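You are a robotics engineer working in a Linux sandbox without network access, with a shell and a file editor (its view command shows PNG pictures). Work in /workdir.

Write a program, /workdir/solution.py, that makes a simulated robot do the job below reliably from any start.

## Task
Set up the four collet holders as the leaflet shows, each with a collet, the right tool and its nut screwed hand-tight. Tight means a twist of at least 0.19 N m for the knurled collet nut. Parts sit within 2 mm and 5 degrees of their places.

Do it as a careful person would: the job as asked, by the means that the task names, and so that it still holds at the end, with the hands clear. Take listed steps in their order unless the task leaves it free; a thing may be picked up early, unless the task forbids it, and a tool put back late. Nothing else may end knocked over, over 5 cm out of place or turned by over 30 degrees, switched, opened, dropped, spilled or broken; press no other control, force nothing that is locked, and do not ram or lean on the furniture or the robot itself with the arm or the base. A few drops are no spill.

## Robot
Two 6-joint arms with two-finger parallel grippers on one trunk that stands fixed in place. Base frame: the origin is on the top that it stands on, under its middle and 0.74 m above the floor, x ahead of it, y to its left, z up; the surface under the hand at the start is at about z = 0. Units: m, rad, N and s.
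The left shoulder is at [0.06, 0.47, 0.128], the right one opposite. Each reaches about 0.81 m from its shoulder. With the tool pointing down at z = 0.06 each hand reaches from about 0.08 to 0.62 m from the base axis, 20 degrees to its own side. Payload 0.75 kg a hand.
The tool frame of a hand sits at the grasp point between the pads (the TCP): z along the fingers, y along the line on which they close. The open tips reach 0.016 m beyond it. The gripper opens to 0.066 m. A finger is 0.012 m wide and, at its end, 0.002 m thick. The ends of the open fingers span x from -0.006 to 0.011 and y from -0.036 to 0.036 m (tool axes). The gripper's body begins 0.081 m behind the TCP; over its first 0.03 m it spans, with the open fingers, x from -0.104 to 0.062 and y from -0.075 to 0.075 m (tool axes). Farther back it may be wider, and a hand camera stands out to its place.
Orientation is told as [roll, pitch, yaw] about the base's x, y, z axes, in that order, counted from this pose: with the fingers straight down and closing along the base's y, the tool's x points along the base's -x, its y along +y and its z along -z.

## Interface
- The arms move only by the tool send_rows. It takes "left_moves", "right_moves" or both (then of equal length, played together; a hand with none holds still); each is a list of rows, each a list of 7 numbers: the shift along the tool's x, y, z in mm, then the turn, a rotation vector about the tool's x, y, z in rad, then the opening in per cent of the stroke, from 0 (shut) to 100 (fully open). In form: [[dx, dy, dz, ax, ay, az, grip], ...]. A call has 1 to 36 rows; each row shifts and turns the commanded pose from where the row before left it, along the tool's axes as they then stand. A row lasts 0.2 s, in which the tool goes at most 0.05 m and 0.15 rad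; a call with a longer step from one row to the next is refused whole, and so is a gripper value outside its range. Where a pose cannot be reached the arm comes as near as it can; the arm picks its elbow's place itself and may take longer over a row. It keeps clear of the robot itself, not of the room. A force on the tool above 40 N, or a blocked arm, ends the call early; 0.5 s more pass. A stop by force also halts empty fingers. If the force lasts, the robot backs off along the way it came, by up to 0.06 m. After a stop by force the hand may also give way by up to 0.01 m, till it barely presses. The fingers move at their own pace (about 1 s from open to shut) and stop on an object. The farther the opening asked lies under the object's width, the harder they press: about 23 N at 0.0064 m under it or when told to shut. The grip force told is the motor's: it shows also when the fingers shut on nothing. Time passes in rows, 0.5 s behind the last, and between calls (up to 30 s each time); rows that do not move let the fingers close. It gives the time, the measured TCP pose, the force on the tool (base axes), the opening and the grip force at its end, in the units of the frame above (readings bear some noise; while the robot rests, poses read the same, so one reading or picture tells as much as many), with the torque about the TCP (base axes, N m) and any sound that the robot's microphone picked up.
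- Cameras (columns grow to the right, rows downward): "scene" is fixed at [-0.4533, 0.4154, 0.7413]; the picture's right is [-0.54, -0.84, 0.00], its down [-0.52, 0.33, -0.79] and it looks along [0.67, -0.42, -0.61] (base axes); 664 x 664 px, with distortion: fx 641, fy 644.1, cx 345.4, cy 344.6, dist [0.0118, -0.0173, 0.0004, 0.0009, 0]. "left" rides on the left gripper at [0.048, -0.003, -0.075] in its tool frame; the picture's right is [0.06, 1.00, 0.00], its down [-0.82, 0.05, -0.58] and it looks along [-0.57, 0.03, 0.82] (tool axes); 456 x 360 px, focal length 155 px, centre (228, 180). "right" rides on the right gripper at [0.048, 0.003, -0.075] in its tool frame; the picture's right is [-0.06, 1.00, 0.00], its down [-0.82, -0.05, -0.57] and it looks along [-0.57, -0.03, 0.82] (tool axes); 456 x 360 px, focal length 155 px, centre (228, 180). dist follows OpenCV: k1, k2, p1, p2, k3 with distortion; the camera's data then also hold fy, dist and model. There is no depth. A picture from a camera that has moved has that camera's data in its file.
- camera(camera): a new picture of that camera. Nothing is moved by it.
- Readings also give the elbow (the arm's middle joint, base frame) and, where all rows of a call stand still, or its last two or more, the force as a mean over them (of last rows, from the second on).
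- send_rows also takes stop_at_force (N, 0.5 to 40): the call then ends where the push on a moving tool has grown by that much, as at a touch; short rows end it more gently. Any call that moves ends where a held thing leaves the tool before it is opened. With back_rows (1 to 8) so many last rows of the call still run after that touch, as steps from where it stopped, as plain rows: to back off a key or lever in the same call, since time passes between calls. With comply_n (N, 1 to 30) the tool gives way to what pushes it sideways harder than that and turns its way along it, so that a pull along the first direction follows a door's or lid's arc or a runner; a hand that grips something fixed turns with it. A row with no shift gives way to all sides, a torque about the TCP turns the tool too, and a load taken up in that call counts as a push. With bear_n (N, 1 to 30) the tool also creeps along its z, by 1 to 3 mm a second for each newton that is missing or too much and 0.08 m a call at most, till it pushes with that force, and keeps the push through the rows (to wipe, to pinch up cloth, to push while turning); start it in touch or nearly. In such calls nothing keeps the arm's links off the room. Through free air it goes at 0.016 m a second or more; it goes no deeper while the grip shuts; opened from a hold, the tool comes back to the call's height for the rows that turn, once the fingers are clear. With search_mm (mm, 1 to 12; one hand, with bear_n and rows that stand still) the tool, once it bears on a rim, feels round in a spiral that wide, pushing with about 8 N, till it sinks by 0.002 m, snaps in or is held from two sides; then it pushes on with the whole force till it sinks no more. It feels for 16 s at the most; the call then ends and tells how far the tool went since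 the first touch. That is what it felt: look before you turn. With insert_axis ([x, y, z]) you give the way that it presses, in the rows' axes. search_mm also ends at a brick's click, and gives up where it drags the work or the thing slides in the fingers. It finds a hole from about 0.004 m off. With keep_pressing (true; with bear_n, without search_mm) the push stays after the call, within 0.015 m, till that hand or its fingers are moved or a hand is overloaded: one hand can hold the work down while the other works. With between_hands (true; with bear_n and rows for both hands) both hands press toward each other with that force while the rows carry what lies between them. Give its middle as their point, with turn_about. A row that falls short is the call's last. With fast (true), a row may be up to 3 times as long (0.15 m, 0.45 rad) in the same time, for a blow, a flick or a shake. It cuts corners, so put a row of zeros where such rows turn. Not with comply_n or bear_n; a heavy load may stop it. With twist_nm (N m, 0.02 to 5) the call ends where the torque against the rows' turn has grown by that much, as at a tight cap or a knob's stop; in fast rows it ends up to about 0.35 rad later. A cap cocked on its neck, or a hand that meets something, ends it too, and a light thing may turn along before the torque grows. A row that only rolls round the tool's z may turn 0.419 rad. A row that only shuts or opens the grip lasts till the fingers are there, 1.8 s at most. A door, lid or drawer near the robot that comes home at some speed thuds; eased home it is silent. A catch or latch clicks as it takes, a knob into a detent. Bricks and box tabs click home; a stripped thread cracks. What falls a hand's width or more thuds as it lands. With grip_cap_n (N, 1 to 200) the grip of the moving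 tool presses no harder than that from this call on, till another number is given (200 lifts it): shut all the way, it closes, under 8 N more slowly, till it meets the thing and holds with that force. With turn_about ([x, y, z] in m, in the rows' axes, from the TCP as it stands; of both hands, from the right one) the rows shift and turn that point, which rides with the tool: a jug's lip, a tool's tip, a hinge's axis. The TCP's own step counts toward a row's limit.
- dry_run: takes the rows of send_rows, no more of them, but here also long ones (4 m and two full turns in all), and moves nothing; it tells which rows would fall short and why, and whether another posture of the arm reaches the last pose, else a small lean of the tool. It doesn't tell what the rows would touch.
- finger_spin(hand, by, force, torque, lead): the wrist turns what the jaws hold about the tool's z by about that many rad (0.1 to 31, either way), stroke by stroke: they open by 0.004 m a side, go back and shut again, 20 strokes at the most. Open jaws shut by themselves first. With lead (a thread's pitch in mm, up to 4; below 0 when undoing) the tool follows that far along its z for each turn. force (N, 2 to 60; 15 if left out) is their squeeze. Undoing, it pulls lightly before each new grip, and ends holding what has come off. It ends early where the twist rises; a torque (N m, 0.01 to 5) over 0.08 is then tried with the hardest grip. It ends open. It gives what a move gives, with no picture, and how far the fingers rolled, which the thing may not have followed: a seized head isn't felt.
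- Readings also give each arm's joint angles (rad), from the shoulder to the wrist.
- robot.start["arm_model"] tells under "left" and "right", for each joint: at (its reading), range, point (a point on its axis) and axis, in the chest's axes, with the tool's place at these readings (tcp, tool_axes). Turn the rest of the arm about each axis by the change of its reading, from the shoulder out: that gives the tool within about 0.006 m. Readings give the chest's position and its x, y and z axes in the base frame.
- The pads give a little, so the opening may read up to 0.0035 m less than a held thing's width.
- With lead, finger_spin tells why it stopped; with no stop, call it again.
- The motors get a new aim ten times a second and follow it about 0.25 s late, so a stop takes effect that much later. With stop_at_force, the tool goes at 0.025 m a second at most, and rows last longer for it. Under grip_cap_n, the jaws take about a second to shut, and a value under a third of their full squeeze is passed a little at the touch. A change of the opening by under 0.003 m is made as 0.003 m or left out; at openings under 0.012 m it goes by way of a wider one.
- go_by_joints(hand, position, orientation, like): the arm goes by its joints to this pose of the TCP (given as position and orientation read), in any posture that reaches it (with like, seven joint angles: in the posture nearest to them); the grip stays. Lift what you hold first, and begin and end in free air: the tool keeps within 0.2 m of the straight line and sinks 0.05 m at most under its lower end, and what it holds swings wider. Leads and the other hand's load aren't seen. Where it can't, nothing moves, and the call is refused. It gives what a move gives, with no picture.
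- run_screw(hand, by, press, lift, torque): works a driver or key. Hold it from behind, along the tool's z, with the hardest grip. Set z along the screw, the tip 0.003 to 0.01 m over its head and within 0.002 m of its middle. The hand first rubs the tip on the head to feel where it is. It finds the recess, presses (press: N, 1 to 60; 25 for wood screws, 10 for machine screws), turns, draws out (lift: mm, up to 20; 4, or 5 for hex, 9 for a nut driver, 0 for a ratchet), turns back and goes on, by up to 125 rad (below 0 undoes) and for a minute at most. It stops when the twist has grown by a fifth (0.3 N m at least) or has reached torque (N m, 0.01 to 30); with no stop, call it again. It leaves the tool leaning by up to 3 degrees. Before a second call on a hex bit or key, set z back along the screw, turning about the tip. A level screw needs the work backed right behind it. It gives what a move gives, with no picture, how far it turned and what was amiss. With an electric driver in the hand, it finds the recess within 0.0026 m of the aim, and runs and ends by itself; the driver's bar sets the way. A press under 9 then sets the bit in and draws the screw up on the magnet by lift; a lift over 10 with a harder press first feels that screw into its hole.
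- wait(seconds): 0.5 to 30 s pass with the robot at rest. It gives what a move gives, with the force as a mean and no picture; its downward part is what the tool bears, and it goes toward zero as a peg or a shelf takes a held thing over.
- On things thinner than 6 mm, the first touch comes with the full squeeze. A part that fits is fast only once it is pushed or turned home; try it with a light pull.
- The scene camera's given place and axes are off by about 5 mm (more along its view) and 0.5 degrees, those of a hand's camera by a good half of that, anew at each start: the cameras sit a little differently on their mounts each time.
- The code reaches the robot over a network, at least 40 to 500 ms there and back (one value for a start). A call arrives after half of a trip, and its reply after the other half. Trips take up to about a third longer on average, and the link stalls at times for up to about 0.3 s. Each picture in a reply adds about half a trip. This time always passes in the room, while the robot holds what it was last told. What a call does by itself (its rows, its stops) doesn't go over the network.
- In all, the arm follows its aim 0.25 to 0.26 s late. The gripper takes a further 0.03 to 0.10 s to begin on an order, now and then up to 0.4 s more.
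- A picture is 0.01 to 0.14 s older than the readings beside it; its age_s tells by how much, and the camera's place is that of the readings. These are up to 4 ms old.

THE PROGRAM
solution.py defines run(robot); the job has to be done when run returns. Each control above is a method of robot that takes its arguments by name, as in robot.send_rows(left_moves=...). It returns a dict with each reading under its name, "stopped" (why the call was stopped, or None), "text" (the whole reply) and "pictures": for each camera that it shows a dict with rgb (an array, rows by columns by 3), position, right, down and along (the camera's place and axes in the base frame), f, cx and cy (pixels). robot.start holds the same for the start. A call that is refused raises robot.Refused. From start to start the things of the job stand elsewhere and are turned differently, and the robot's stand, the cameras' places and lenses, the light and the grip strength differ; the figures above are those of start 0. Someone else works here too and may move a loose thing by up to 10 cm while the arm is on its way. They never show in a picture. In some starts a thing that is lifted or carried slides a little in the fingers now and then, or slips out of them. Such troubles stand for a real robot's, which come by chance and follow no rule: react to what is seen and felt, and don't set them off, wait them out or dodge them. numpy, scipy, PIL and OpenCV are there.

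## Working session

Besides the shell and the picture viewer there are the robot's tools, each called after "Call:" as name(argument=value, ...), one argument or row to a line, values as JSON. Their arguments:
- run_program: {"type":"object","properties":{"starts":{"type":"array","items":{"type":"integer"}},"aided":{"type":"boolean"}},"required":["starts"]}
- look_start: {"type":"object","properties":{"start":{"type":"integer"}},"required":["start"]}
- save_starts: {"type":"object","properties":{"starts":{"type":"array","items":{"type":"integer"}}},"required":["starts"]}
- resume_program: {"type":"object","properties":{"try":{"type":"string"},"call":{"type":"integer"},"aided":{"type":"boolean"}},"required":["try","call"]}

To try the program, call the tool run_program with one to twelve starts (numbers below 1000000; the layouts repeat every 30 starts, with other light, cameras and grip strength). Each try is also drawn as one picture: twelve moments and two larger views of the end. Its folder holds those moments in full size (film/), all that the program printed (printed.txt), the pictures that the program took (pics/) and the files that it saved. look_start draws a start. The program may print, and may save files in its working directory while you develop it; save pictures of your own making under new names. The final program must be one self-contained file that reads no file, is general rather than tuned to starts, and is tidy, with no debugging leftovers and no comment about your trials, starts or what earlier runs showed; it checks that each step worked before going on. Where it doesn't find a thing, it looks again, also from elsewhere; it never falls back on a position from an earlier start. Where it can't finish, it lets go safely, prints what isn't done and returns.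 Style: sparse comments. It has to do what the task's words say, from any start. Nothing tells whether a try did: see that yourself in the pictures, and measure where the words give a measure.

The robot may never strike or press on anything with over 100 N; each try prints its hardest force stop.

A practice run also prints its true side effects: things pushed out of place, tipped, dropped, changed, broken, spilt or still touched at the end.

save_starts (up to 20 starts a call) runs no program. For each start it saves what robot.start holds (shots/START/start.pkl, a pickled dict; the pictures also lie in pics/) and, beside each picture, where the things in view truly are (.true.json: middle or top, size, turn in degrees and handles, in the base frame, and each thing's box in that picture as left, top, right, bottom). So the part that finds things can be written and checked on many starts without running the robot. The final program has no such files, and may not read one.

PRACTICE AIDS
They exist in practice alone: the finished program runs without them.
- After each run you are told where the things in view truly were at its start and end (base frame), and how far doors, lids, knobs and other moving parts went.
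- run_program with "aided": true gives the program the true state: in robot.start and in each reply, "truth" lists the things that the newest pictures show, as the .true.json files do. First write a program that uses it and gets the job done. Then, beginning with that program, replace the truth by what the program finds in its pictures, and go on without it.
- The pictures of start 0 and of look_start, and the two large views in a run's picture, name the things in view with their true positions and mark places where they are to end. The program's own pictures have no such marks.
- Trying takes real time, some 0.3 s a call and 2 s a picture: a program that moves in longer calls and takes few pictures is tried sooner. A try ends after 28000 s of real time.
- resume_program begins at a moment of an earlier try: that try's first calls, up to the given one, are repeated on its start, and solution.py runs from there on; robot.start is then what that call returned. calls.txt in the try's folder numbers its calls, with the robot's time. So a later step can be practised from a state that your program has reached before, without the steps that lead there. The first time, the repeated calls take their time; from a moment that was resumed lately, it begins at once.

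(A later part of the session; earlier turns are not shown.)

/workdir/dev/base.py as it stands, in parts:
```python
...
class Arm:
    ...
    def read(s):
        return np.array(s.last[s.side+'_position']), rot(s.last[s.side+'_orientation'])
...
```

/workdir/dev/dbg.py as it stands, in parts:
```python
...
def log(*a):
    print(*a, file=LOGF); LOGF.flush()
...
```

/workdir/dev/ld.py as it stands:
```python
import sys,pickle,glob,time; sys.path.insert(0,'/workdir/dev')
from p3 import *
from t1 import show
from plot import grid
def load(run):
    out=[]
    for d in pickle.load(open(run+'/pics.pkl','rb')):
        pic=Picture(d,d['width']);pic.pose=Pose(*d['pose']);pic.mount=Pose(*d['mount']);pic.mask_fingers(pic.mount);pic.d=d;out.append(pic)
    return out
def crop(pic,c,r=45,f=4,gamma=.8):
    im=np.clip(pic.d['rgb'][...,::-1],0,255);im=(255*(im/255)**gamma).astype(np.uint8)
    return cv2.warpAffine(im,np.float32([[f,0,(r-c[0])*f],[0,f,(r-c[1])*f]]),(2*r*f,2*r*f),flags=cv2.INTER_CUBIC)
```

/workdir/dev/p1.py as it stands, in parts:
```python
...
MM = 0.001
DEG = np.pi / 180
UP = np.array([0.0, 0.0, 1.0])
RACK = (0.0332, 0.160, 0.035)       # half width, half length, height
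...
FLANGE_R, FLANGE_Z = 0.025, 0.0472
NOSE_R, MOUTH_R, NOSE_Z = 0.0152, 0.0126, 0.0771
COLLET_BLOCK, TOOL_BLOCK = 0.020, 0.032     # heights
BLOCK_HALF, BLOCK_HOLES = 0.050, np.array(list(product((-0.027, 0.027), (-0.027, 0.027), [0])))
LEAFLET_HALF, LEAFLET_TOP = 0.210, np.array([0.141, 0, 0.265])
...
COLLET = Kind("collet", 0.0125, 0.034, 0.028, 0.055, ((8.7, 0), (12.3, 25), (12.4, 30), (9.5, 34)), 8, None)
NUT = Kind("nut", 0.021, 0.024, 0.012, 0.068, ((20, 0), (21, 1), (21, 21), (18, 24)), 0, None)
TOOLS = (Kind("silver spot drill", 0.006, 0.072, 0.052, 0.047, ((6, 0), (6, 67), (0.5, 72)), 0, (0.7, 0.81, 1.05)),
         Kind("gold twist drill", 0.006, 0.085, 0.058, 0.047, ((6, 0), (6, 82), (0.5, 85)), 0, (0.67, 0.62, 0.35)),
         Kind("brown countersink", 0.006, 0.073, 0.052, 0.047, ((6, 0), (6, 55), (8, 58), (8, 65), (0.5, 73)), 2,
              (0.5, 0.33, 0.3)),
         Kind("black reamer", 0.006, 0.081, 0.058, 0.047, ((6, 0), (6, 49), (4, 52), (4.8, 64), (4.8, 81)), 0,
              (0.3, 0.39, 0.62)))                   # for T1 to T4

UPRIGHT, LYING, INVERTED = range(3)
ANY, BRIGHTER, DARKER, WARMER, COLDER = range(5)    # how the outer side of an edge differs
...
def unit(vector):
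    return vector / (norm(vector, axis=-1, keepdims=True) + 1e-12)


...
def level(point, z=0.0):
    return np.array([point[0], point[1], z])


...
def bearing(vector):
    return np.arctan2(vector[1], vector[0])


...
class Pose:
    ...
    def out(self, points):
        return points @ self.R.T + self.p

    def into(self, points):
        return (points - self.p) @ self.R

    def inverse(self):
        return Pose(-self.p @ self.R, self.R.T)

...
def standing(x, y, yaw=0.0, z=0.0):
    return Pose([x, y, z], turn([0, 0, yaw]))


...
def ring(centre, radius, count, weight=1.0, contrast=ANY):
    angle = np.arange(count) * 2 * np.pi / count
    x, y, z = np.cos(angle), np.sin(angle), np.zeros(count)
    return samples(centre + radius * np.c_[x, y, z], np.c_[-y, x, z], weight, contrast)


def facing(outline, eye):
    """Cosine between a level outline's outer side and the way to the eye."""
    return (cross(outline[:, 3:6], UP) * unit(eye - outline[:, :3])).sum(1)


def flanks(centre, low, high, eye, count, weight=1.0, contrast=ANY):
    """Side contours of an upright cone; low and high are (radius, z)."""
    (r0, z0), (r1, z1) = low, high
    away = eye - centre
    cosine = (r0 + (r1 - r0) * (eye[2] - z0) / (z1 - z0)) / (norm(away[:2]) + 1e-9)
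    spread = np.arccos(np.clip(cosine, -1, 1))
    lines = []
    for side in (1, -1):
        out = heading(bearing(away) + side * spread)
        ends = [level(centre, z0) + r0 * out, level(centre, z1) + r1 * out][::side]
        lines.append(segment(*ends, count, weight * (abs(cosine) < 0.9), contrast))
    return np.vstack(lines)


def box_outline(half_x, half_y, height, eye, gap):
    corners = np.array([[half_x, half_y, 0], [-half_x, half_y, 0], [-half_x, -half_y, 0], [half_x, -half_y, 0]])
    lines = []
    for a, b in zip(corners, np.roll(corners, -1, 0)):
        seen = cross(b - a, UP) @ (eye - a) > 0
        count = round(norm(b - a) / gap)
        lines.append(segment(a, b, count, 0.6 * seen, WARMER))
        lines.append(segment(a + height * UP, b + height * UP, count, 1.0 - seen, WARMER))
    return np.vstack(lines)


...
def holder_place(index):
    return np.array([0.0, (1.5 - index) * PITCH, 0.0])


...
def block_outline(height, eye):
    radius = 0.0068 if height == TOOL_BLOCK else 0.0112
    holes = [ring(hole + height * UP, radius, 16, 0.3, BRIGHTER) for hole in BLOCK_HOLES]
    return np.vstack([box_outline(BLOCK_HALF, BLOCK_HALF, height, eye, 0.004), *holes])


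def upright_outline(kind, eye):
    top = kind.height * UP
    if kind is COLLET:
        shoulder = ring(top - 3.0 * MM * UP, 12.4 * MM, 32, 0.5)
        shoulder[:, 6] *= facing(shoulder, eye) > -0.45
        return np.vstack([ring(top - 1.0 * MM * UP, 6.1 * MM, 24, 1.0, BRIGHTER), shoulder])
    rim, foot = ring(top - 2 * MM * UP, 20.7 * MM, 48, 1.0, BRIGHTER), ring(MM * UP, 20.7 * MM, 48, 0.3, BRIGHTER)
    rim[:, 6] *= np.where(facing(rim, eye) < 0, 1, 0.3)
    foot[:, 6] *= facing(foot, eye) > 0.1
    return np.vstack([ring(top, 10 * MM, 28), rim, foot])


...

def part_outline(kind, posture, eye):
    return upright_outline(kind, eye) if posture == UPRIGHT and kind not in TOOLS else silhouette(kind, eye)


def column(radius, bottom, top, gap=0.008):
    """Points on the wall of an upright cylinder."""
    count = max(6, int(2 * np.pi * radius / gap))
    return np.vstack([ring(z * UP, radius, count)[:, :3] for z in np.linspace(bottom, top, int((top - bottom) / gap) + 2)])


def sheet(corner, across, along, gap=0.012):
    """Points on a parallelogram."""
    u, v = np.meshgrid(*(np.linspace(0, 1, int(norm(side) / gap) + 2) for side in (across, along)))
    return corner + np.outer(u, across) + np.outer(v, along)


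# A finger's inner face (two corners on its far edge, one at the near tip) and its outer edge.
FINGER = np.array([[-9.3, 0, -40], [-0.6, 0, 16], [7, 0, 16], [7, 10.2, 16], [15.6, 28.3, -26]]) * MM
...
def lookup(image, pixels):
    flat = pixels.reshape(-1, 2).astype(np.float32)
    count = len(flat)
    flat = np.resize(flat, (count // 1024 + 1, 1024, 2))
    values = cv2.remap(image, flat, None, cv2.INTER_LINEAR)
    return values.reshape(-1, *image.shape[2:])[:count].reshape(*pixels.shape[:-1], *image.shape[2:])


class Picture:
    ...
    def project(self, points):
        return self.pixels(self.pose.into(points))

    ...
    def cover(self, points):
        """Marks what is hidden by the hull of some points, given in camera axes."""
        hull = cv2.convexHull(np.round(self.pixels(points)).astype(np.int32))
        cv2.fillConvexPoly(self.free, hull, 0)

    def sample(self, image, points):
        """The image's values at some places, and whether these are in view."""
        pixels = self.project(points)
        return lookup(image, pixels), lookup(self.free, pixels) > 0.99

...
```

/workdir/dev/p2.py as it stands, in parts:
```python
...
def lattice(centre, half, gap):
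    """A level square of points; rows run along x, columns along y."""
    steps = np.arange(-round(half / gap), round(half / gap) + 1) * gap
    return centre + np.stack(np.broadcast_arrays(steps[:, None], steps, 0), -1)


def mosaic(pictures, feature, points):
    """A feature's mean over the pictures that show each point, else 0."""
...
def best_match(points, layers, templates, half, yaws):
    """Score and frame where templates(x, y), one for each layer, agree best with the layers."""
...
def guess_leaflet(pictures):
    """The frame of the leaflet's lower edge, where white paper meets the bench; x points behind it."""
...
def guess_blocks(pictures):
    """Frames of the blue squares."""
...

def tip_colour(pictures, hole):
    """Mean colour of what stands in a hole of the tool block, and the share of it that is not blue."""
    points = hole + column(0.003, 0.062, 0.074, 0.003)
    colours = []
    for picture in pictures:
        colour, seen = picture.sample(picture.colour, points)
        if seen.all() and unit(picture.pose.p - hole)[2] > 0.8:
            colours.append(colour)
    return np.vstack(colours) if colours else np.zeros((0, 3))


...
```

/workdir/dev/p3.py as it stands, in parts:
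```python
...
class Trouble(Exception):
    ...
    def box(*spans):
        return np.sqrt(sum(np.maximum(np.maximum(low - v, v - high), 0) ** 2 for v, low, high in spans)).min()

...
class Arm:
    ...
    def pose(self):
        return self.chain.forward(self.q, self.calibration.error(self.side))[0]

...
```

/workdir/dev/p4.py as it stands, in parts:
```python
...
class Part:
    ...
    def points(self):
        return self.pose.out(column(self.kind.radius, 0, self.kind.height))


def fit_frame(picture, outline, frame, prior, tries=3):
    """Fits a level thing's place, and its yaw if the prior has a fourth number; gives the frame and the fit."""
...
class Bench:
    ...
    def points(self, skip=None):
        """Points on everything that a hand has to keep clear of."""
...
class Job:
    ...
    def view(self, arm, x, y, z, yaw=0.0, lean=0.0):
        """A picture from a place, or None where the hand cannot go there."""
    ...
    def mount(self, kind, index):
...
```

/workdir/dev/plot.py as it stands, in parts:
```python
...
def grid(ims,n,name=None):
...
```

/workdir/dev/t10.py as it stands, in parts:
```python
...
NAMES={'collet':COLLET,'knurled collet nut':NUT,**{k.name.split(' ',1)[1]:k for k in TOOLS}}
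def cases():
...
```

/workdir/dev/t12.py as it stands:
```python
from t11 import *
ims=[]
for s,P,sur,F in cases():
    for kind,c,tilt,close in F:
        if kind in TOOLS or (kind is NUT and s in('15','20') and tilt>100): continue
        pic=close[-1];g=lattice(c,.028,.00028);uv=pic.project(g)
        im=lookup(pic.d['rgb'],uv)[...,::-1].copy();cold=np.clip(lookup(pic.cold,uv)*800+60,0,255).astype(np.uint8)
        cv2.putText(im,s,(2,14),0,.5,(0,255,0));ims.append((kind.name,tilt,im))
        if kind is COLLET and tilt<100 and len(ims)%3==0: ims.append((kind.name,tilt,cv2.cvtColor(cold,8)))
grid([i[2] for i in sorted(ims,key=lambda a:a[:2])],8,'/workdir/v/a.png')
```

```bash
cd /workdir/dev && cat t11.py x7.py t7.py; cp p1.py /tmp/p1_new.py; python3 t12.py 2>&1 | tail -3; grep -h -A3 "TROUBLE" ../runs/017_start11/log.txt | cut -c1-200 | head -12; grep -h "PLAN collet" ../runs/017_start11/log.txt
```

```text
from t10 import *
import p4
p4.trace=lambda *a:None
def fit_pose(pic,kind,posture,pose,prior,tries=2,gen=False):
    mid=pose.out(kind.height/2*UP)
    def moved(x): return pose.moved(np.r_[x[:3],0,0,x[3:].sum()],mid)
    def model(x):
        seen=pic.pose.inverse()@moved(x)
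        return (silhouette(kind,seen.inverse().p) if gen else part_outline(kind,posture,seen.inverse().p)),seen
    f=Fit(pic,model,prior,tries);return moved(f.x),f
def hyps(pic,kind,c):
    out=[]
    for post,yaws in((0,[0]),(2,[0]),(1,np.arange(8)*45*DEG)):
        r=[fit_pose(pic,kind,post,at_rest(kind,post,level(c),y),[5*MM,5*MM,MM]+[.3]*(post==1)) for y in yaws]
        out.append(max(r,key=lambda a:a[1].score*min(1,a[1].seen/20)))
    return out
if __name__=='__main__':
  t0=time.time()
  for s,P,sur,F in cases():
    x=sur[0].d['rack'];off=level([.1855 + .05*round((x[0]-.1855)/.05) - x[0], .05*round(x[1]/.05) - x[1]])
    T={tuple(t['centre']):t for p in sur for t in p.d['truth'] if t['name'] in('collet','knurled collet nut') and t['tilt']<5 and t['foot_top_z'][0]<.003}
    F=F+[(NAMES[t['name']],np.array(t['centre'])-off,0,[]) for t in list(T.values())[::2]]
    for kind,c,tilt,close in F:
        if kind in TOOLS: continue
        far=max((q for q in sur if q.sample(q.colour,c[None])[1][0]),key=lambda q:unit(q.pose.p-c)[2])
        o=''
        for pic in [far]+close:
            if not pic.sample(pic.colour,c[None])[1][0]: continue
            h=hyps(pic,kind,c+[.003,-.002,0]);sc=[f.score for _,f in h];k=int(np.argmax(sc))
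            ok=[0,180,85][k];o+=' | %.2f %.2f %.2f %s'%(*sc,'  ' if abs(ok-tilt)<10 else 'XX')+(' %4.0f'%(bearing(h[2][0].R[:,2])/DEG) if 45<tilt<135 else '     ')
        print(kind.name[:3],'%3d'%tilt,s,o)
  print(time.time()-t0)
def experiment(robot):
    job = Job(robot); job.survey(first=True); bench = job.bench
    rng = np.random.default_rng(int(abs(robot.start['right_position'][0]*1e4)))
    kinds = [COLLET, COLLET, NUT, NUT] + [TOOLS[i] for i in rng.permutation(4)[:3]]
    for kind in kinds:
        try:
            index = TOOLS.index(kind) if kind in TOOLS else int(rng.integers(4))
            opts = []
            for part in bench.parts:
                if part.kind is kind:
                    arm = min(job.arms, key=lambda a: norm(a.shoulder-part.pose.p)) if kind is not COLLET else job.arms[0]
                    hand = job.best_hand(arm, part.pose.p, hold_on(kind, 0), opening_for(kind), .07, .015, part)
                    if hand: opts.append((arm, part, hold_on(kind, 0), hand)); break
            if not opts: continue
            arm = opts[0][0]; job.pick(*opts[0])
            goal = Pose(level(bench.holder(index), .17), attitude(bearing(bench.holder(index)-arm.shoulder)))
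            while arm.headroom(goal) < 0.01: goal = goal.shifted(0.01 * unit(level(arm.shoulder - goal.p)))
            poses = job.route(arm, goal)
            cm = arm.commands(arm.joints_along(poses))[:36]; rows = arm.rows([a for a, _ in cm]); k = int(rng.integers(0, len(rows)-2))
            for r in rows[k:]: r[6] = 100*opening_for(kind)/STROKE
            arm.part = None; arm.opening = opening_for(kind); log('DROP', kind.name, k, len(rows), poses[k].p*1000)
            arm.send(rows, *cm[-1])
        except Trouble as t:
            log('TROUBLE', t); arm.part = None; arm.grip(STROKE); arm.rise(.05)
    log('LOOKS', CTX['n']); pics = []
    for arm in job.arms:
        pics += job.look_over(arm)
        for v in ((.36, .30, .33, -.5, .2), (.36, .56, .30, .6, .2), (.05, .22, .25, -2.2, 0)):
            job.view(arm, v[0], v[1]*arm.sign, v[2], v[3]*arm.sign, v[4])
    T = {}
    for p in PICS[-14:]:
        for t in p['truth'] or []:
            if t['tilt'] > 10 and t['name'] != 'leaflet': T[tuple(np.round(t['centre'], 2))] = t
    x = job.calibration.x; off = level([.1855 + .05*round((x[0]-.1855)/.05) - x[0], .05*round(x[1]/.05) - x[1]])
    for t in T.values():
        c = np.array(t['centre']) - off; log('FALLEN', t)
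        arm = min(job.arms, key=lambda a: norm(a.shoulder-c))
        for dy in (0, 1.2):
            yaw = bearing(c-arm.shoulder)+dy*arm.sign
            if job.view(arm, *level(c+.02*heading(yaw), .10), yaw, -.25) or job.view(arm, *level(c, .17), yaw, 0): log('CLOSE', CTX['n'])
    for arm in job.arms: job.park(arm)
from ld import *
from p4 import *
import re
np.set_printoptions(suppress=True,precision=2,linewidth=200)
KINDS={k.name:k for k in (COLLET,NUT,*TOOLS)}
def episodes(run):
    P=load(run);ep=[]
    for a,b in zip(P,P[1:]):
        if b.d['held'] and not a.d['held']: ep.append([a])
        if b.d['held']: ep[-1].append(b)
    return ep
def slide(ref,pic,kind,held):
    S=np.arange(-6,32,.25)*MM
    r=kind.radius; cam=pic.mount.inverse()@held
    u,v=np.meshgrid(np.linspace(-1,1,11),np.linspace(-2,1.6,19));u=u.ravel();v=v.ravel()
    def patch(p,s):
        c=cam.out((kind.height-.7*r-s[:,None])*UP); ray=unit(c)
        e2=unit(cam.R[:,2]-ray*(ray@cam.R[:,2])[:,None]); e1=cross(ray,e2)
        px=p.pixels(c[:,None]+r*(u[:,None]*e1[:,None]+v[:,None]*e2[:,None]))
        return lookup(p.colour,px)
    a=patch(ref,np.zeros(1))[0];b=patch(pic,S)
    rho=np.hypot(u,np.maximum(v,0))
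    inside=(rho<.85)&(v>-1.0)
    A=np.log(a[inside]);B=np.log(b[:,inside])
    d=np.minimum(abs(B-A).mean(-1),.4).mean(-1)
    ga=np.log(a).mean(-1).reshape(19,11);gb=np.log(b).mean(-1).reshape(-1,19,11)
    w=((rho<1.35)&(v>-1)&(abs(u)<.85)).reshape(19,11)[1:]
    da=np.clip(np.diff(ga,axis=0),-.25,.25)[w];db=np.clip(np.diff(gb,axis=1),-.25,.25)[:,w]
    ncc=db@da/norm(db,axis=1)/norm(da)
    return S,d,ncc
if __name__=='__main__':
  for run in sorted(glob.glob('/workdir/runs/017_*')):
    for ep in episodes(run):
        name,p,R=ep[1].d['held'];kind=KINDS[name]
        if kind not in TOOLS: continue
        out=''
        for pic in ep[1:4]:
            S,d,ncc=slide(ep[0],pic,kind,Pose(p,R))
            c=d-.3*ncc;i=c.argmin();far=abs(S-S[i])>3*MM
            out+=' | %d %5.1f %5.1f %5.1f d%.2f n%.2f m%.2f'%(pic.d['n'],S[d.argmin()]*1000,S[ncc.argmax()]*1000,S[i]*1000,d[i],ncc[i],c[far].min()-c[i])
        print(run[-3:],name[:4],out)
TROUBLE collet 3 the collet is not where it was
  #66 send_rows r 1  t 110.5 p [216.8  92.3  75.7] F [4.3, 18.8, 0.6] w 0.0449 0.1  tw -0.01 
  #67 send_rows r 3  t 111.9 p [216.9  94.2 137. ] F [-1.9, -6.6, -5.5] w 0.0449 0.1  tw 0.01 
  #69 send_rows r 32  t 119.2 p [ 303.6 -465.3  285.7] F [5.6, 0.6, 3.0] w 0.0449 0.1  tw -0.01 
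PLAN collet 3 right lean 10 margin 12 at [226.01  83.31  -0.06] yaw 2
PLAN collet 3 right lean 0 margin 12 at [184.23  44.48   0.02] yaw -1
PLAN collet 2 left lean 20 margin 12 at [450.27 239.89   9.72] yaw 1
PLAN collet 1 left lean 0 margin 12 at [381.04 270.85   9.87] yaw 2
PLAN collet 0 left lean 0 margin 12 at [431.16 290.07   9.79] yaw -4
```

View /workdir/v/a.png

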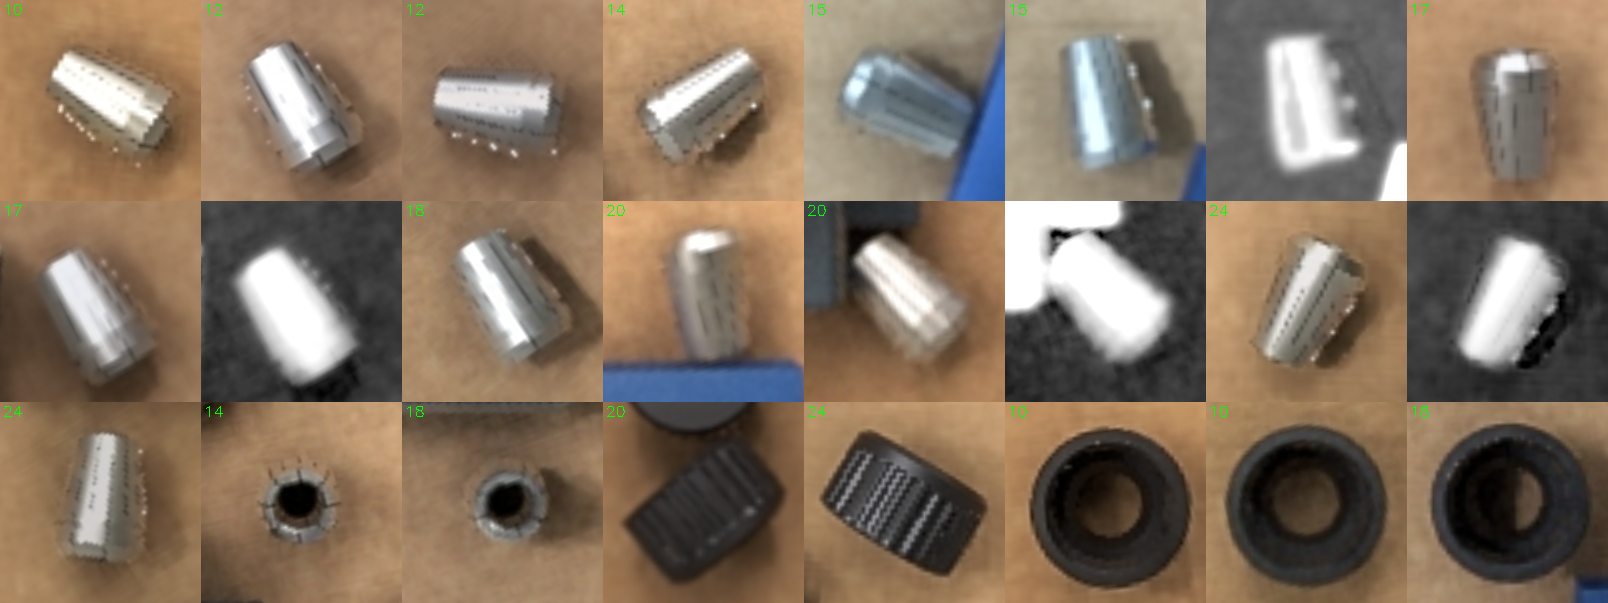

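```bash
cd /workdir/dev && cat > t13.py <<'EOF'
from t10 import *
def standing_outline(kind, posture, eye):
    top = kind.height * UP
    if kind is COLLET:
        radius, drop = (12.4 * MM, 3 * MM) if posture == UPRIGHT else (8.7 * MM, 0)
        shoulder = ring(top - drop * UP, radius, 32, 0.5)
        shoulder[:, 6] *= facing(shoulder, eye) > -0.45
        return np.vstack([ring(top - drop / 3 * UP, 6.1 * MM, 24, 1.0, BRIGHTER), shoulder])
    rim, foot = ring(top - 2 * MM * UP, 20.7 * MM, 48, 1.0, BRIGHTER), ring(MM * UP, 20.7 * MM, 48, 0.3, BRIGHTER)
    rim[:, 6] *= np.where(facing(rim, eye) < 0, 1, 0.3)
    foot[:, 6] *= facing(foot, eye) > 0.1
    return np.vstack([ring(top, (10 if posture==UPRIGHT else 15.5) * MM, 28), rim, foot])
import p4;p4.trace=lambda *a:None
def see_through(pic,fr):
    # bench seen through the bore, for both ways up
    pts=fr.out(lattice(.024*UP,.0155,.001)).reshape(-1,3);ray=pts-pic.pose.p;ray/=-ray[:,2:]
    r=lambda d:norm(fr.into(pts+ray*d)[:,:2],axis=1)
    up=(r(0)<.0095)&(r(.003)<.0095)&(r(.024)<.015);inv=(r(0)<.015)&(r(.021)<.0095)&(r(.024)<.0095)
    v,seen=pic.sample(pic.cold,pts);l,_=pic.sample(pic.light,pts)
    f=lambda m:(v[m&seen].mean(),l[m&seen].mean(),(m&seen).sum()) if (m&seen).any() else (9,9,0)
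    return np.array([f(up&~inv),f(inv&~up)])
def test(tag,pic,kind,c,floor=0):
    r=[fit_frame(pic,lambda e:standing_outline(kind,post,e),standing(c[0]+.002,c[1]-.002,z=floor),[5*MM,5*MM,2*MM]) for post in(0,2)]
    return [f.score for _,f in r],r
if __name__=='__main__':
  for s,P,sur,F in cases():
    for kind,c,tilt,close in F:
        if kind in TOOLS or tilt<170: continue
        for pic in close:
            sc,r=test('',pic,kind,c)
            print('INV',s,kind.name,np.array(sc),'steep %.2f'%unit(pic.pose.p-c)[2],see_through(pic,r[1][0]).ravel() if kind is NUT else '')
  R={'nut':[],'collet':[]}
  for run in sorted(glob.glob('/workdir/runs/017_*'))+sorted(glob.glob('/workdir/runs/018_*')):
    P=load(run)
    for i in range(3,len(P)):
        if P[i].d['held'] and not P[i-1].d['held'] and P[i].d['held'][0] in R:
            kind=NUT if P[i].d['held'][0]=='nut' else COLLET
            g=P[i-1];c=(g.pose@g.mount.inverse()@Pose(*P[i].d['held'][1:])).p;pic=P[i-3]
            sc,r=test('',pic,kind,c,c[2]);R[kind.name].append(sc+(list(see_through(pic,r[0][0]).ravel()) if kind is NUT else []))
  for k,v in R.items():
    v=np.array(v);print(k,len(v));print(v[np.argsort(v[:,0]-v[:,1])][:8]);print(np.median(v,0))
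EOF
python3 t13.py
```

```text
INV 10 nut [0.57 0.74] steep 0.98 [ 0.06  0.14 93.    0.01  0.36 46.  ]
INV 10 nut [0.67 0.71] steep 1.00 [ 0.01  0.2  60.    9.    9.    0.  ]
INV 10 nut [0.69 0.68] steep 1.00 [ 0.03  0.24 64.    9.    9.    0.  ]
INV 10 nut [0.71 0.67] steep 1.00 [ 0.03  0.23 64.    9.    9.    0.  ]
INV 14 collet [0.56 0.72] steep 1.00 
INV 14 collet [0.55 0.72] steep 1.00 
INV 15 nut [0.64 0.66] steep 1.00 [ 0.01  0.22 63.    9.    9.    0.  ]
INV 15 nut [0.67 0.7 ] steep 1.00 [ 0.01  0.22 58.    9.    9.    0.  ]
INV 18 collet [0.62 0.75] steep 1.00 
INV 18 collet [0.64 0.84] steep 1.00 
INV 18 nut [0.62 0.68] steep 1.00 [ 0.02  0.18 64.    9.    9.    0.  ]
INV 18 nut [0.65 0.68] steep 1.00 [ 0.02  0.19 64.    9.    9.    0.  ]
INV 20 nut [0.53 0.57] steep 1.00 [ 0.02  0.22 60.    9.    9.    0.  ]
INV 20 nut [0.52 0.59] steep 1.00 [ 0.   0.2 63.   9.   9.   0. ]
nut 35
[[  0.65   0.52   0.03   0.23 100.     0.27   0.32  67.  ]
 [  0.67   0.54   0.04   0.28 100.     0.26   0.32  72.  ]
 [  0.67   0.53  -0.01   0.21  98.     0.25   0.34  75.  ]
 [  0.68   0.53   0.01   0.34 101.     0.25   0.34  79.  ]
 [  0.69   0.53  -0.03   0.2   99.     0.25   0.33  81.  ]
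 [  0.74   0.54   0.01   0.37  99.     0.26   0.35  77.  ]
 [  0.72   0.5    0.06   0.24 100.     0.25   0.33  80.  ]
 [  0.78   0.56  -0.02   0.21 104.     0.26   0.3   76.  ]]
[  0.82   0.54   0.06   0.11 102.     0.26   0.34  69.  ]
collet 64
[[0.64 0.69]
 [0.76 0.79]
 [0.63 0.65]
 [0.61 0.63]
 [0.61 0.62]
 [0.64 0.65]
 [0.7  0.7 ]
 [0.66 0.65]]
[0.72 0.66]
```

```bash
cd /workdir/dev && cat > t14.py <<'EOF'
from t13 import *
def bore(pic,fr):
    inner,outer=(np.log(pic.sample(pic.colour,fr.out(ring(NUT.height*UP,r*MM,24)[:,:3]))[0]) for r in(12.7,17))
    ref=np.median(outer,0);d=norm(inner-ref,axis=1)
    return [np.median(d),d.mean(),np.median(inner.mean(1))-ref.mean(),np.sort(d)[-6]]
for s,P,sur,F in cases():
    for kind,c,tilt,close in F:
        if kind in TOOLS: continue
        far=sorted((q for q in sur if q.sample(q.colour,c[None])[1][0]),key=lambda q:-unit(q.pose.p-c)[2])[:3]
        if tilt>170 and kind is NUT:
          for pic in close[:1]+far[1:]:
            sc,r=test('',pic,kind,c);print('INV',s,'%.2f %.2f'%(unit(pic.pose.p-c)[2],norm(pic.pose.p-c)),np.array(sc),np.array(bore(pic,r[0][0])))
        elif tilt<100: print('LYING',s,kind.name,np.array([test('',pic,kind,c)[0][0] for pic in close+far]))
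R=[]
for run in sorted(glob.glob('/workdir/runs/017_*'))+sorted(glob.glob('/workdir/runs/018_*')):
    P=load(run)
    for i in range(3,len(P)):
        if P[i].d['held'] and not P[i-1].d['held'] and P[i].d['held'][0]=='nut':
            g=P[i-1];c=(g.pose@g.mount.inverse()@Pose(*P[i].d['held'][1:])).p;pic=P[i-3]
            sc,r=test('',pic,NUT,c,c[2]);R.append(bore(pic,r[0][0]))
print('UP',np.percentile(R,[0,50,90,100],axis=0))
EOF
python3 t14.py
```

```text
LYING 10 collet [0.28 0.31 0.43 0.32 0.44]
INV 10 0.98 0.24 [0.57 0.74] [ 1.35  1.53 -0.77  2.11]
INV 10 0.91 0.35 [0.53 0.61] [ 1.42  1.49 -0.35  1.9 ]
INV 10 0.88 0.34 [0.51 0.62] [ 0.82  1.08 -0.46  1.99]
INV 10 1.00 0.17 [0.69 0.68] [ 0.78  1.03 -0.45  2.13]
INV 10 0.88 0.36 [0.46 0.55] [ 0.93  1.1  -0.52  1.79]
INV 10 0.83 0.38 [0.42 0.67] [ 1.48  1.73 -0.86  3.17]
LYING 12 collet [0.42 0.33 0.34 0.31 0.4 ]
LYING 12 collet [0.39 0.31 0.35 0.35 0.4 ]
LYING 14 collet [0.36 0.39 0.48 0.48 0.7 ]
LYING 15 collet [0.36 0.4  0.41 0.46 0.4 ]
LYING 15 collet [0.36 0.35 0.4  0.4  0.79]
INV 15 1.00 0.17 [0.64 0.66] [ 1.22  1.63 -0.71  2.94]
INV 15 0.92 0.35 [0.49 0.68] [ 1.    1.2  -0.57  1.49]
INV 15 0.88 0.36 [0.53 0.58] [ 1.    1.09 -0.57  1.48]
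LYING 17 collet [0.34 0.3  0.44 0.52 0.36]
LYING 17 collet [0.31 0.31 0.4  0.3  0.3 ]
LYING 18 collet [0.41 0.36 0.49 0.44 0.4 ]
INV 18 1.00 0.17 [0.62 0.68] [ 1.25  1.81 -0.72  3.41]
INV 18 0.91 0.34 [0.49 0.68] [ 1.98  1.9  -1.14  2.83]
INV 18 0.79 0.39 [0.55 0.65] [ 0.96  1.14 -0.53  1.99]
LYING 20 collet [0.23 0.31 0.41 0.48 0.3 ]
LYING 20 collet [0.33 0.33 0.33 0.37 0.38]
LYING 20 nut [0.26 0.28 0.36 0.46 0.52]
INV 20 1.00 0.17 [0.53 0.57] [ 1.38  1.37 -0.79  2.43]
INV 20 0.96 0.33 [0.55 0.71] [1.02 1.1  0.08 1.19]
INV 20 0.83 0.38 [0.44 0.46] [ 0.45  0.81 -0.2   1.14]
LYING 24 collet [0.44 0.38 0.37 0.32 0.49]
LYING 24 collet [0.4  0.33 0.43 0.35 0.55]
LYING 24 nut [0.4  0.4  0.48 0.57 0.52]
UP [[ 0.05  0.05 -0.05  0.07]
 [ 0.18  0.19 -0.    0.29]
 [ 0.28  0.28  0.02  0.41]
 [ 0.38  0.43  0.08  0.68]]
```

```bash
cd /workdir/dev && cat > t15.py <<'EOF'
from t10 import *
import p4;p4.trace=lambda *a:None
out={}
for run in sorted(glob.glob('/workdir/runs/017_*'))+sorted(glob.glob('/workdir/runs/018_*')):
    for pic in load(run):
        T=pic.d['truth'] or [];B=[t for t in T if t['name']=='tool block']
        if not B or pic.d['held'] or pic.d['side']!='right': continue
        x=pic.d['rack'];off=level([.1855 + .05*round((x[0]-.1855)/.05) - x[0], .05*round(x[1]/.05) - x[1]])
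        c=level(np.array(B[0]['centre'])-off)
        if norm(pic.pose.p-c)>.27 or unit(pic.pose.p-c)[2]<.9 or pic.pose.p[2]<.15: continue
        fr,fit=fit_frame(pic,lambda e:block_outline(TOOL_BLOCK,e),standing(*c[:2],B[0]['yaw']*DEG),[5*MM,5*MM,3*MM,.05])
        if fit.score<.4: continue
        for h in fr.out(BLOCK_HOLES):
            col=tip_colour([pic],level(h))
            if not len(col): continue
            t=[t for t in T if t['name'] in NAMES and norm((np.array(t['centre'])-off-h)[:2])<.012]
            out.setdefault(t[0]['name'] if t else 'empty',[]).append(np.median(col,0))
for k,v in out.items():
    v=np.array(v);d=np.array([norm(np.log(v/t.colour),axis=1) for t in TOOLS]).T
    print(k,len(v),np.median(v,0));print(np.percentile(d,[0,5,50,95,100],axis=0).T)
    c=(v[:,2]-v[:,0])/(v[:,2]+v[:,0]);print('cold',np.percentile(c,[0,5,25,50,95,100]))
EOF
python3 t15.py
```

```text
reamer 100 [0.2  0.29 0.5 ]
[[0.76 0.94 1.78 2.7  3.18]
 [0.15 0.89 1.46 2.31 2.69]
 [0.59 0.79 1.06 1.76 2.09]
 [0.03 0.15 0.58 1.5  1.94]]
cold [-0.57  0.27  0.32  0.42  0.56  0.61]
spot drill 73 [0.71 0.85 1.09]
[[0.03 0.04 0.1  0.22 0.25]
 [0.98 1.04 1.18 1.3  1.34]
 [1.37 1.47 1.64 1.77 1.81]
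 [1.   1.11 1.29 1.44 1.48]]
cold [0.15 0.17 0.19 0.21 0.24 0.25]
twist drill 89 [0.7  0.64 0.34]
[[0.61 0.84 1.18 1.43 1.53]
 [0.01 0.03 0.23 0.49 0.71]
 [0.32 0.43 0.76 1.02 1.37]
 [0.69 0.85 1.13 1.36 1.41]]
cold [-0.48 -0.46 -0.42 -0.32 -0.17 -0.09]
countersink 93 [0.55 0.37 0.32]
[[1.04 1.19 1.45 1.73 1.91]
 [0.29 0.34 0.58 0.83 1.12]
 [0.03 0.05 0.18 0.45 0.6 ]
 [0.76 0.82 0.93 1.02 1.07]]
cold [-0.36 -0.33 -0.29 -0.26 -0.2  -0.12]
empty 87 [0.36 0.68 1.29]
[[0.04 0.15 0.76 1.97 5.36]
 [0.33 1.02 1.52 1.84 4.73]
 [0.58 1.29 1.7  1.88 4.09]
 [0.08 0.59 1.02 1.64 4.13]]
cold [-0.38  0.01  0.41  0.58  0.66  0.71]
```

```bash
cd /workdir/dev && cp p2.py p2_old.txt && cp p3.py p3_old.txt && python3 - <<'EOF'
import re
s=open('p1.py').read()
a=s.index('def upright_outline'); b=s.index('def column(')
s=s[:a]+'''def part_outline(kind, posture, eye):
    """Of a standing collet or nut, in a frame on the surface under it."""
    top, upright = kind.height * UP, posture == UPRIGHT
    if kind is COLLET:
        shoulder = ring(top - 3 * MM * upright * UP, (12.4 if upright else 8.7) * MM, 32, 0.5)
        shoulder[:, 6] *= facing(shoulder, eye) > -0.45
        return np.vstack([ring(top - MM * upright * UP, 6.1 * MM, 24, 1.0, BRIGHTER), shoulder])
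    rim, foot = ring(top - 2 * MM * UP, 20.7 * MM, 48, 1.0, BRIGHTER), ring(MM * UP, 20.7 * MM, 48, 0.3, BRIGHTER)
    rim[:, 6] *= np.where(facing(rim, eye) < 0, 1, 0.3)
    foot[:, 6] *= facing(foot, eye) > 0.1
    return np.vstack([ring(top, (10 if upright else 15.5) * MM, 28), rim, foot])


'''+s[b:]
a=s.index('def flanks('); b=s.index('def box_outline(')
s=s[:a]+s[b:]
s=s.replace('''def column(radius, bottom, top, gap=0.008):
    """Points on the wall of an upright cylinder."""
    count = max(6, int(2 * np.pi * radius / gap))
    return np.vstack([ring(z * UP, radius, count)[:, :3] for z in np.linspace(bottom, top, int((top - bottom) / gap) + 2)])


def sheet(corner, across, along, gap=0.012):''','''def column(radius, bottom, top, gap=0.005):
    """Points on the wall of an upright cylinder."""
    circle = ring(np.zeros(3), radius, max(6, int(2 * np.pi * radius / gap)))[:, :3]
    return np.vstack([circle + z * UP for z in np.linspace(bottom, top, int((top - bottom) / gap) + 2)])


def sheet(corner, across, along, gap):''')
s=s.replace('''# A finger's inner face''','''def box(half_x, half_y, height):
    """Points on the top and along the foot of a box."""
    top = sheet([-half_x, -half_y, height], [2 * half_x, 0, 0], [0, 2 * half_y, 0], 0.004)
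    return np.vstack([top, box_outline(half_x, half_y, 0, UP, 0.004)[:, :3]])


# A finger's inner face''')
s=s.replace('BLOCK_HALF, BLOCK_HOLES = 0.050,','BLOCK_HALF, BLOCK_HOLES = 0.0495,')
s=s.replace('(0.3, 0.39, 0.62)))                   # for T1 to T4','(0.22, 0.31, 0.52)))                  # for T1 to T4\nBLOCK_COLOUR = (0.36, 0.68, 1.29)')
s=s.replace('''        """Marks what is hidden by the hull of some points, given in camera axes."""
        hull = cv2.convexHull(np.round(self.pixels(points)).astype(np.int32))
        cv2.fillConvexPoly(self.free, hull, 0)
''','''        """Marks what is hidden by the hull of some points, given in camera axes."""
        pixels = np.round(self.pixels(points[points[:, 2] > 0.02])).astype(np.int32)
        if len(pixels):
            cv2.fillConvexPoly(self.free, cv2.convexHull(pixels), 0)
''')
open('p1.py','w').write(s)
EOF
cat > t16.py <<'EOF'
from ld import *
import ast,copy
np.set_printoptions(suppress=True,precision=2,linewidth=200)
NAMES={'collet':COLLET,'knurled collet nut':NUT,**{k.name.split(' ',1)[1]:k for k in TOOLS}}
def offs(x): return level([.1855 + .05*round((x[0]-.1855)/.05) - x[0], .05*round(x[1]/.05) - x[1]])
def cases():
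    for run in sorted(glob.glob('/workdir/runs/018_*')):
        P={p.d['n']:p for p in load(run)};F=[]
        for l in open(run+'/log.txt'):
            if l.startswith('LOOKS'): n0=int(l.split()[1])
            if l.startswith('FALLEN'): F.append((ast.literal_eval(l[7:]),[]))
            if l.startswith('CLOSE'): F[-1][1].append(P[int(l.split()[1])])
        n1=F[0][1][0].d['n'];off=offs(P[n1].d['rack'])
        yield run[-2:],P,[p for n,p in P.items() if n0<n<n1],[(NAMES[t['name']],np.array(t['centre'])-off,t['tilt'],c,t) for t,c in F]
if __name__=='__main__':
  for s,P,sur,F in cases():
    for k,c,tilt,close,t in F:
        if k in TOOLS: print(s,k.name,c*1000,tilt,{a:b for a,b in t.items() if a in('yaw','size','axis','turn')})
EOF
python3 t16.py; python3 -c "
import json;d=json.load(open('/workdir/shots/0/pics/000_scene.true.json'))
for t in d['things'][:30]:
    if t['name'] not in('collet','knurled collet nut'): print(t)"
```

```text
10 silver spot drill [ 410.04 -196.82    6.  ] 90 {'size': [0.012, 0.012, 0.072], 'yaw': -14.0}
10 gold twist drill [ 277.04 -390.82   61.  ] 40 {'size': [0.012, 0.012, 0.085], 'yaw': -84.0}
10 brown countersink [ 437.04 -206.82   31.  ] 147 {'size': [0.016, 0.016, 0.073], 'yaw': 137.0}
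12 silver spot drill [ 371.78 -184.81    6.  ] 90 {'size': [0.012, 0.012, 0.072], 'yaw': -35.0}
12 gold twist drill [ 203.78 -141.81    6.  ] 90 {'size': [0.012, 0.012, 0.085], 'yaw': -109.0}
12 black reamer [ 299.78 -253.81    6.  ] 90 {'size': [0.012, 0.012, 0.081], 'yaw': 67.0}
14 silver spot drill [ 391.11 -114.06    6.  ] 90 {'size': [0.012, 0.012, 0.072], 'yaw': -160.0}
14 gold twist drill [ 337.11 -313.06    6.  ] 90 {'size': [0.012, 0.012, 0.085], 'yaw': 143.0}
14 black reamer [ 423.11 -205.06    6.  ] 90 {'size': [0.012, 0.012, 0.081], 'yaw': -103.0}
15 gold twist drill [356.11 -97.71  42.  ] 90 {'size': [0.012, 0.012, 0.085], 'yaw': -100.0}
15 brown countersink [ 446.11 -196.71    7.  ] 88 {'size': [0.016, 0.016, 0.073], 'yaw': -73.0}
15 black reamer [ 300.11 -375.71   38.  ] 90 {'size': [0.012, 0.012, 0.081], 'yaw': -24.0}
17 silver spot drill [197.25 -40.36   6.  ] 90 {'size': [0.012, 0.012, 0.072], 'yaw': -9.0}
17 brown countersink [ 222.25 -287.36    7.  ] 88 {'size': [0.016, 0.016, 0.073], 'yaw': 26.0}
18 silver spot drill [ 148.   -107.89    6.  ] 90 {'size': [0.012, 0.012, 0.072], 'yaw': 129.0}
18 brown countersink [ 214.   -189.89    7.  ] 88 {'size': [0.016, 0.016, 0.073], 'yaw': -133.0}
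18 black reamer [ 148.   -215.89    6.  ] 90 {'size': [0.012, 0.012, 0.081], 'yaw': 78.0}
20 silver spot drill [ 304.11 -156.54   42.  ] 90 {'size': [0.012, 0.012, 0.072], 'yaw': 179.0}
20 brown countersink [ 265.11 -158.54    7.  ] 88 {'size': [0.016, 0.016, 0.073], 'yaw': -103.0}
24 silver spot drill [400.18 -67.62   6.  ] 90 {'size': [0.012, 0.012, 0.072], 'yaw': -48.0}
24 brown countersink [ 393.18 -109.62    7.  ] 88 {'size': [0.016, 0.016, 0.073], 'yaw': 60.0}
{'name': 'spot drill', 'centre': [0.307, -0.229, 0.043], 'size': [0.012, 0.012, 0.072], 'yaw': -71.0, 'tilt': 0, 'foot_top_z': [0.007, 0.079], 'box': [414, 301, 422, 324]}
{'name': 'twist drill', 'centre': [0.274, -0.297, 0.05], 'size': [0.012, 0.012, 0.085], 'yaw': -31.0, 'tilt': 0, 'foot_top_z': [0.007, 0.092], 'box': [454, 292, 464, 321]}
{'name': 'countersink', 'centre': [0.325, -0.28, 0.044], 'size': [0.016, 0.016, 0.073], 'yaw': 9.0, 'tilt': 0, 'foot_top_z': [0.007, 0.08], 'box': [429, 288, 439, 311]}
{'name': 'reamer', 'centre': [0.256, -0.246, 0.048], 'size': [0.012, 0.012, 0.081], 'yaw': 49.0, 'tilt': 0, 'foot_top_z': [0.007, 0.088], 'box': [438, 305, 447, 335]}
{'name': 'collet block', 'centre': [0.197, 0.333, 0.01], 'size': [0.1, 0.1, 0.02], 'yaw': -101.0, 'tilt': 0, 'foot_top_z': [0.0, 0.02], 'box': [106, 458, 189, 540]}
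{'name': 'tool block', 'centre': [0.29, -0.263, 0.016], 'size': [0.1, 0.1, 0.032], 'yaw': -71.0, 'tilt': 0, 'foot_top_z': [0.0, 0.032], 'box': [399, 299, 473, 356]}
{'name': 'leaflet', 'centre': [0.536, 0.043, 0.133], 'size': [0.42, 0.193, 0.265], 'yaw': -78.0, 'tilt': 0, 'foot_top_z': [0.0, 0.265], 'box': [88, 153, 345, 393]}
```

```bash
cd /workdir/dev && python3 - <<'EOF'
s=open('p2.py').read()
s=s.replace('''def tip_colour(''','''def guess_lying(pictures, kind, centre, half, gap):
    """Score and frame of the likeliest place where a part lies on the bench; x runs from its foot to its top."""
    radii, heights = np.transpose(kind.profile) * MM
    warm = kind in TOOLS and kind.colour[0] > kind.colour[2]
    shown = 1.0 if kind is NUT else 0.75            # bright flanks mirror the bench

    def templates(x, y):
        beyond = np.maximum(abs(y) - shown * np.interp(x + kind.height / 2, heights, radii), abs(x) - kind.height / 2)
        inside = np.clip(0.5 - beyond / gap, 0, 1)
        around = (1 - inside) * (beyond < 0.008)
        return [inside / inside.sum() - around / around.sum()]

    def tint(view):
        return np.clip((-view.cold if warm else view.cold) / 0.06 - 1.5, -1, 1)

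    points = lattice(level(centre, 1.3 * kind.radius), half, gap)
    yaws = np.arange(0, 2 * np.pi, 50 * gap)
    return best_match(points, [mosaic(pictures, tint, points)], templates, kind.height / 2 + kind.radius + 0.008, yaws)


def tip_ahead(picture, kind, frame):
    """Whether a lying tool's tip is along the frame's x: that end looks less like the middle than the shank's."""
    def sections(*offsets):
        return picture.sample(picture.colour, frame.out(lattice(np.zeros(3), 0.007, MM)[7] + np.outer(offsets, [1, 0, 0])[:, None]))[0]

    reach = kind.height / 2 - np.arange(2, 20) * MM
    middle = sections(*np.arange(-8, 9) * MM).mean(0)
    return abs(sections(*reach) - middle).mean() > abs(sections(*-reach) - middle).mean()


def bore_is_wide(picture, frame):
    """Whether a standing nut has its threaded end up, where it has no top face round the hole."""
    inner, outer = (np.log(picture.sample(picture.colour, frame.out(ring(NUT.height * UP, radius, 24)[:, :3]))[0])
                    for radius in (0.0127, 0.017))
    return norm(inner - np.median(outer, 0), axis=1).mean() > 0.65


def tip_colour(''')
open('p2.py','w').write(s)
EOF
cat > t17.py <<'EOF'
from t16 import *
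ims=[]
for s,P,sur,F in cases():
    rack=standing(*sur[0].d['rack']);off=offs(sur[0].d['rack'])
    solids=[rack.out(box(*RACK))]+[rack.out(holder_place(i)+column(FLANGE_R,.035,FLANGE_Z)) for i in range(4)]+[rack.out(holder_place(i)+column(NOSE_R,.035,NOSE_Z)) for i in range(4)]
    solids+=[f.out(box(.053,.053,.032 if f.p[1]<0 else .02)) for f in guess_blocks(sur)]
    lf=guess_leaflet(sur);solids.append(lf.out(sheet([0,-LEAFLET_HALF,0],[0,2*LEAFLET_HALF,0],LEAFLET_TOP,.02)))
    solids+=[column(.05,0,.3,.02)]+[np.array([.06,y,0])+column(.11,0,.1,.02) for y in(.47,-.47)]
    T={tuple(np.round(t['centre'],2)):t for p in sur for t in p.d['truth'] if t['name'] in NAMES}
    for kind,c,tilt,close,t in F:
        if abs(tilt-87)>6 or c[2]>.025: continue
        others=[level(np.array(o['centre'])-off)+column(NAMES[o['name']].radius,0,o['foot_top_z'][1]) for o in T.values() if abs(o['tilt']-90)>80]
        def masked(pics):
            out=[]
            for p in pics:
                q=copy.copy(p);q.free=p.free.copy()
                for o in solids+others: q.cover(q.pose.into(o))
                q.free=cv2.erode(q.free,np.ones((3,3)));out.append(q)
            return out
        t0=time.time();M=masked(sur);o=''
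        for k in range(5):
            sc,fr=guess_lying(M,kind,[.25,0],.45,.003);d=norm((fr.p-c)[:2])
            near=min(T.values(),key=lambda o:norm((np.array(o['centre'])-fr.p)[:2]));dn=norm((np.array(near['centre'])-fr.p)[:2])
            o+=' %.2f%s'%(sc,'*%.0f'%(d*1000) if d<.02 else near['name'][:3] if dn<.04 else '(%.0f,%.0f)'%tuple(fr.p[:2]*100))
            if d<.02: break
            for q in M: q.cover(q.pose.into(fr.out(column(.02,-.005,.005))))
        o+=' |'
        for p in masked(close):
            sc,fr=guess_lying([p],kind,c,.07,.001)
            if kind in TOOLS and not tip_ahead(p,kind,fr): fr=fr@standing(0,0,np.pi)
            o+=' %.2f %s %4.0f'%(sc,np.round(fr.into(c)[:2]*1000,1),bearing(fr.R[:,0])/DEG)
            g=fr.out(lattice(np.zeros(3),.048,.0004)[::-1,80:161]);im=lookup(p.d['rgb'],p.project(g))[...,::-1].copy();cv2.putText(im,s,(2,14),0,.5,(0,255,0))
        ims.append((kind.name,im))
        print(s,kind.name[:6],o,'%.0fs'%(time.time()-t0))
grid([i for n,i in sorted(ims,key=lambda x:x[0])],16,'/workdir/v/a.png')
EOF
python3 t17.py
```

```text
10 silver  0.77*3 | 0.87 [1.  0.3] -105 0.89 [ 0.9 15.8] -105 1s
10 collet  0.74*2 | 0.88 [-2.5 -3.3]   52 0.90 [-1.2 -1.9]   60 1s
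12 collet  0.84col 0.77*2 | 0.88 [0.5 0.9]   29 0.91 [-0.3  1.4]   32 2s
12 silver  0.71*2 | 0.90 [-1.6 -1.1] -125 0.90 [2.2 0.3]   55 2s
12 gold t  0.50*1 | 0.66 [-1.4 -2.5]  -16 0.68 [0.4 2.2]  164 2s
12 collet  0.84*3 | 0.89 [0.8 1.2]   80 0.89 [1.8 1.3]   80 1s
12 black   0.68*3 | 0.76 [-1.9 -0.7]  -22 0.76 [ 0.4 -0.9]  -22 2s
14 silver  0.68*0 | 0.87 [1.6 1.6]  109 0.86 [1.3 0.6]  109 2s
14 gold t  0.50*4 | 0.64 [-0.8 -0.6]   54 0.66 [-1.4  0.3] -123 2s
14 collet  0.76*1 | 0.88 [0.6 0.8]  -53 0.89 [0. 0.]  -53 1s
14 black   0.61spo 0.48*4 | 0.88 [ 0.2 -1. ]  -13 0.86 [0. 0.]  -13 2s
15 collet  0.59col 0.57(33,-28) 0.57*3 | 0.68 [ 1.3 -0.6]   69 0.60 [-0.3 -1.4] -122 3s
15 brown   0.67*2 | 0.69 [1.9 5.8] -171 1s
15 collet  0.59*2 | 0.77 [ 1.  -0.1]    9 0.73 [0.1 1. ]    9 1s
17 silver  0.71*5 | 0.84 [-4.3  1.3]   80 0.82 [-4.1  0.3]   80 2s
17 collet  0.75*4 | 0.92 [4.2 2.8] -177 0.92 [4.1 1.8] -177 1s
17 brown   0.40*2 | 0.60 [-1.9  0.7]  112 0.56 [-3.2  0.2]  112 1s
17 collet  0.75col 0.74*2 | 0.84 [-0.7  2.8]   32 0.88 [-0.8  4.2]   34 2s
18 collet  0.78*2 | 0.89 [ 0.9 -0.5]   32 0.89 [ 1.4 -1.8]   26 2s
18 silver  0.67*3 | 0.82 [ 1. -2.] -142 0.82 [ 1. -2.] -142 2s
18 brown   0.78*4 | 0.86 [0.4 0.9]  115 0.84 [0.4 0.9]  115 2s
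18 black   0.61spo 0.46(48,26) 0.45(53,-16) 0.45(54,26) 0.43(-8,42) | 0.42 [-1.3  1.8]  -10 0.43 [-0.2  1. ]  -10 4s
20 collet  0.66*7 | 0.73 [ 5.9 -1.3]    3 0.71 [ 5.  -0.2]    3 2s
20 brown   0.63*0 | 0.75 [-2.4  1.5]  166 0.76 [-1.4  1.8]  169 2s
20 collet  0.66col 0.60*2 | 0.64 [ 0.1 -1.4]   43 0.67 [ 0.6 -0.8]   52 2s
20 nut  0.60*3 | 0.82 [ 2.1 -0.6] -137 0.80 [ 1.5 -1.3] -139 1s
24 collet  0.76col 0.75*1 | 0.90 [0.9 0.4]  155 0.89 [0. 0.]  155 2s
24 silver  0.75*2 | 0.88 [ 0.  -1.4] -137 0.88 [ 1.5 -1.3] -139 2s
24 brown   0.60*3 | 0.70 [-1.4  0.4]  -28 0.77 [-1.8 -0.9]  -28 2s
24 collet  0.76*3 | 0.89 [2.  0.3]   -8 0.89 [2.  0.2]   -5 2s
24 nut  0.70*2 | 0.85 [-1.4  0.4]  -31 0.85 [-0.5  0.9]  -31 1s
```

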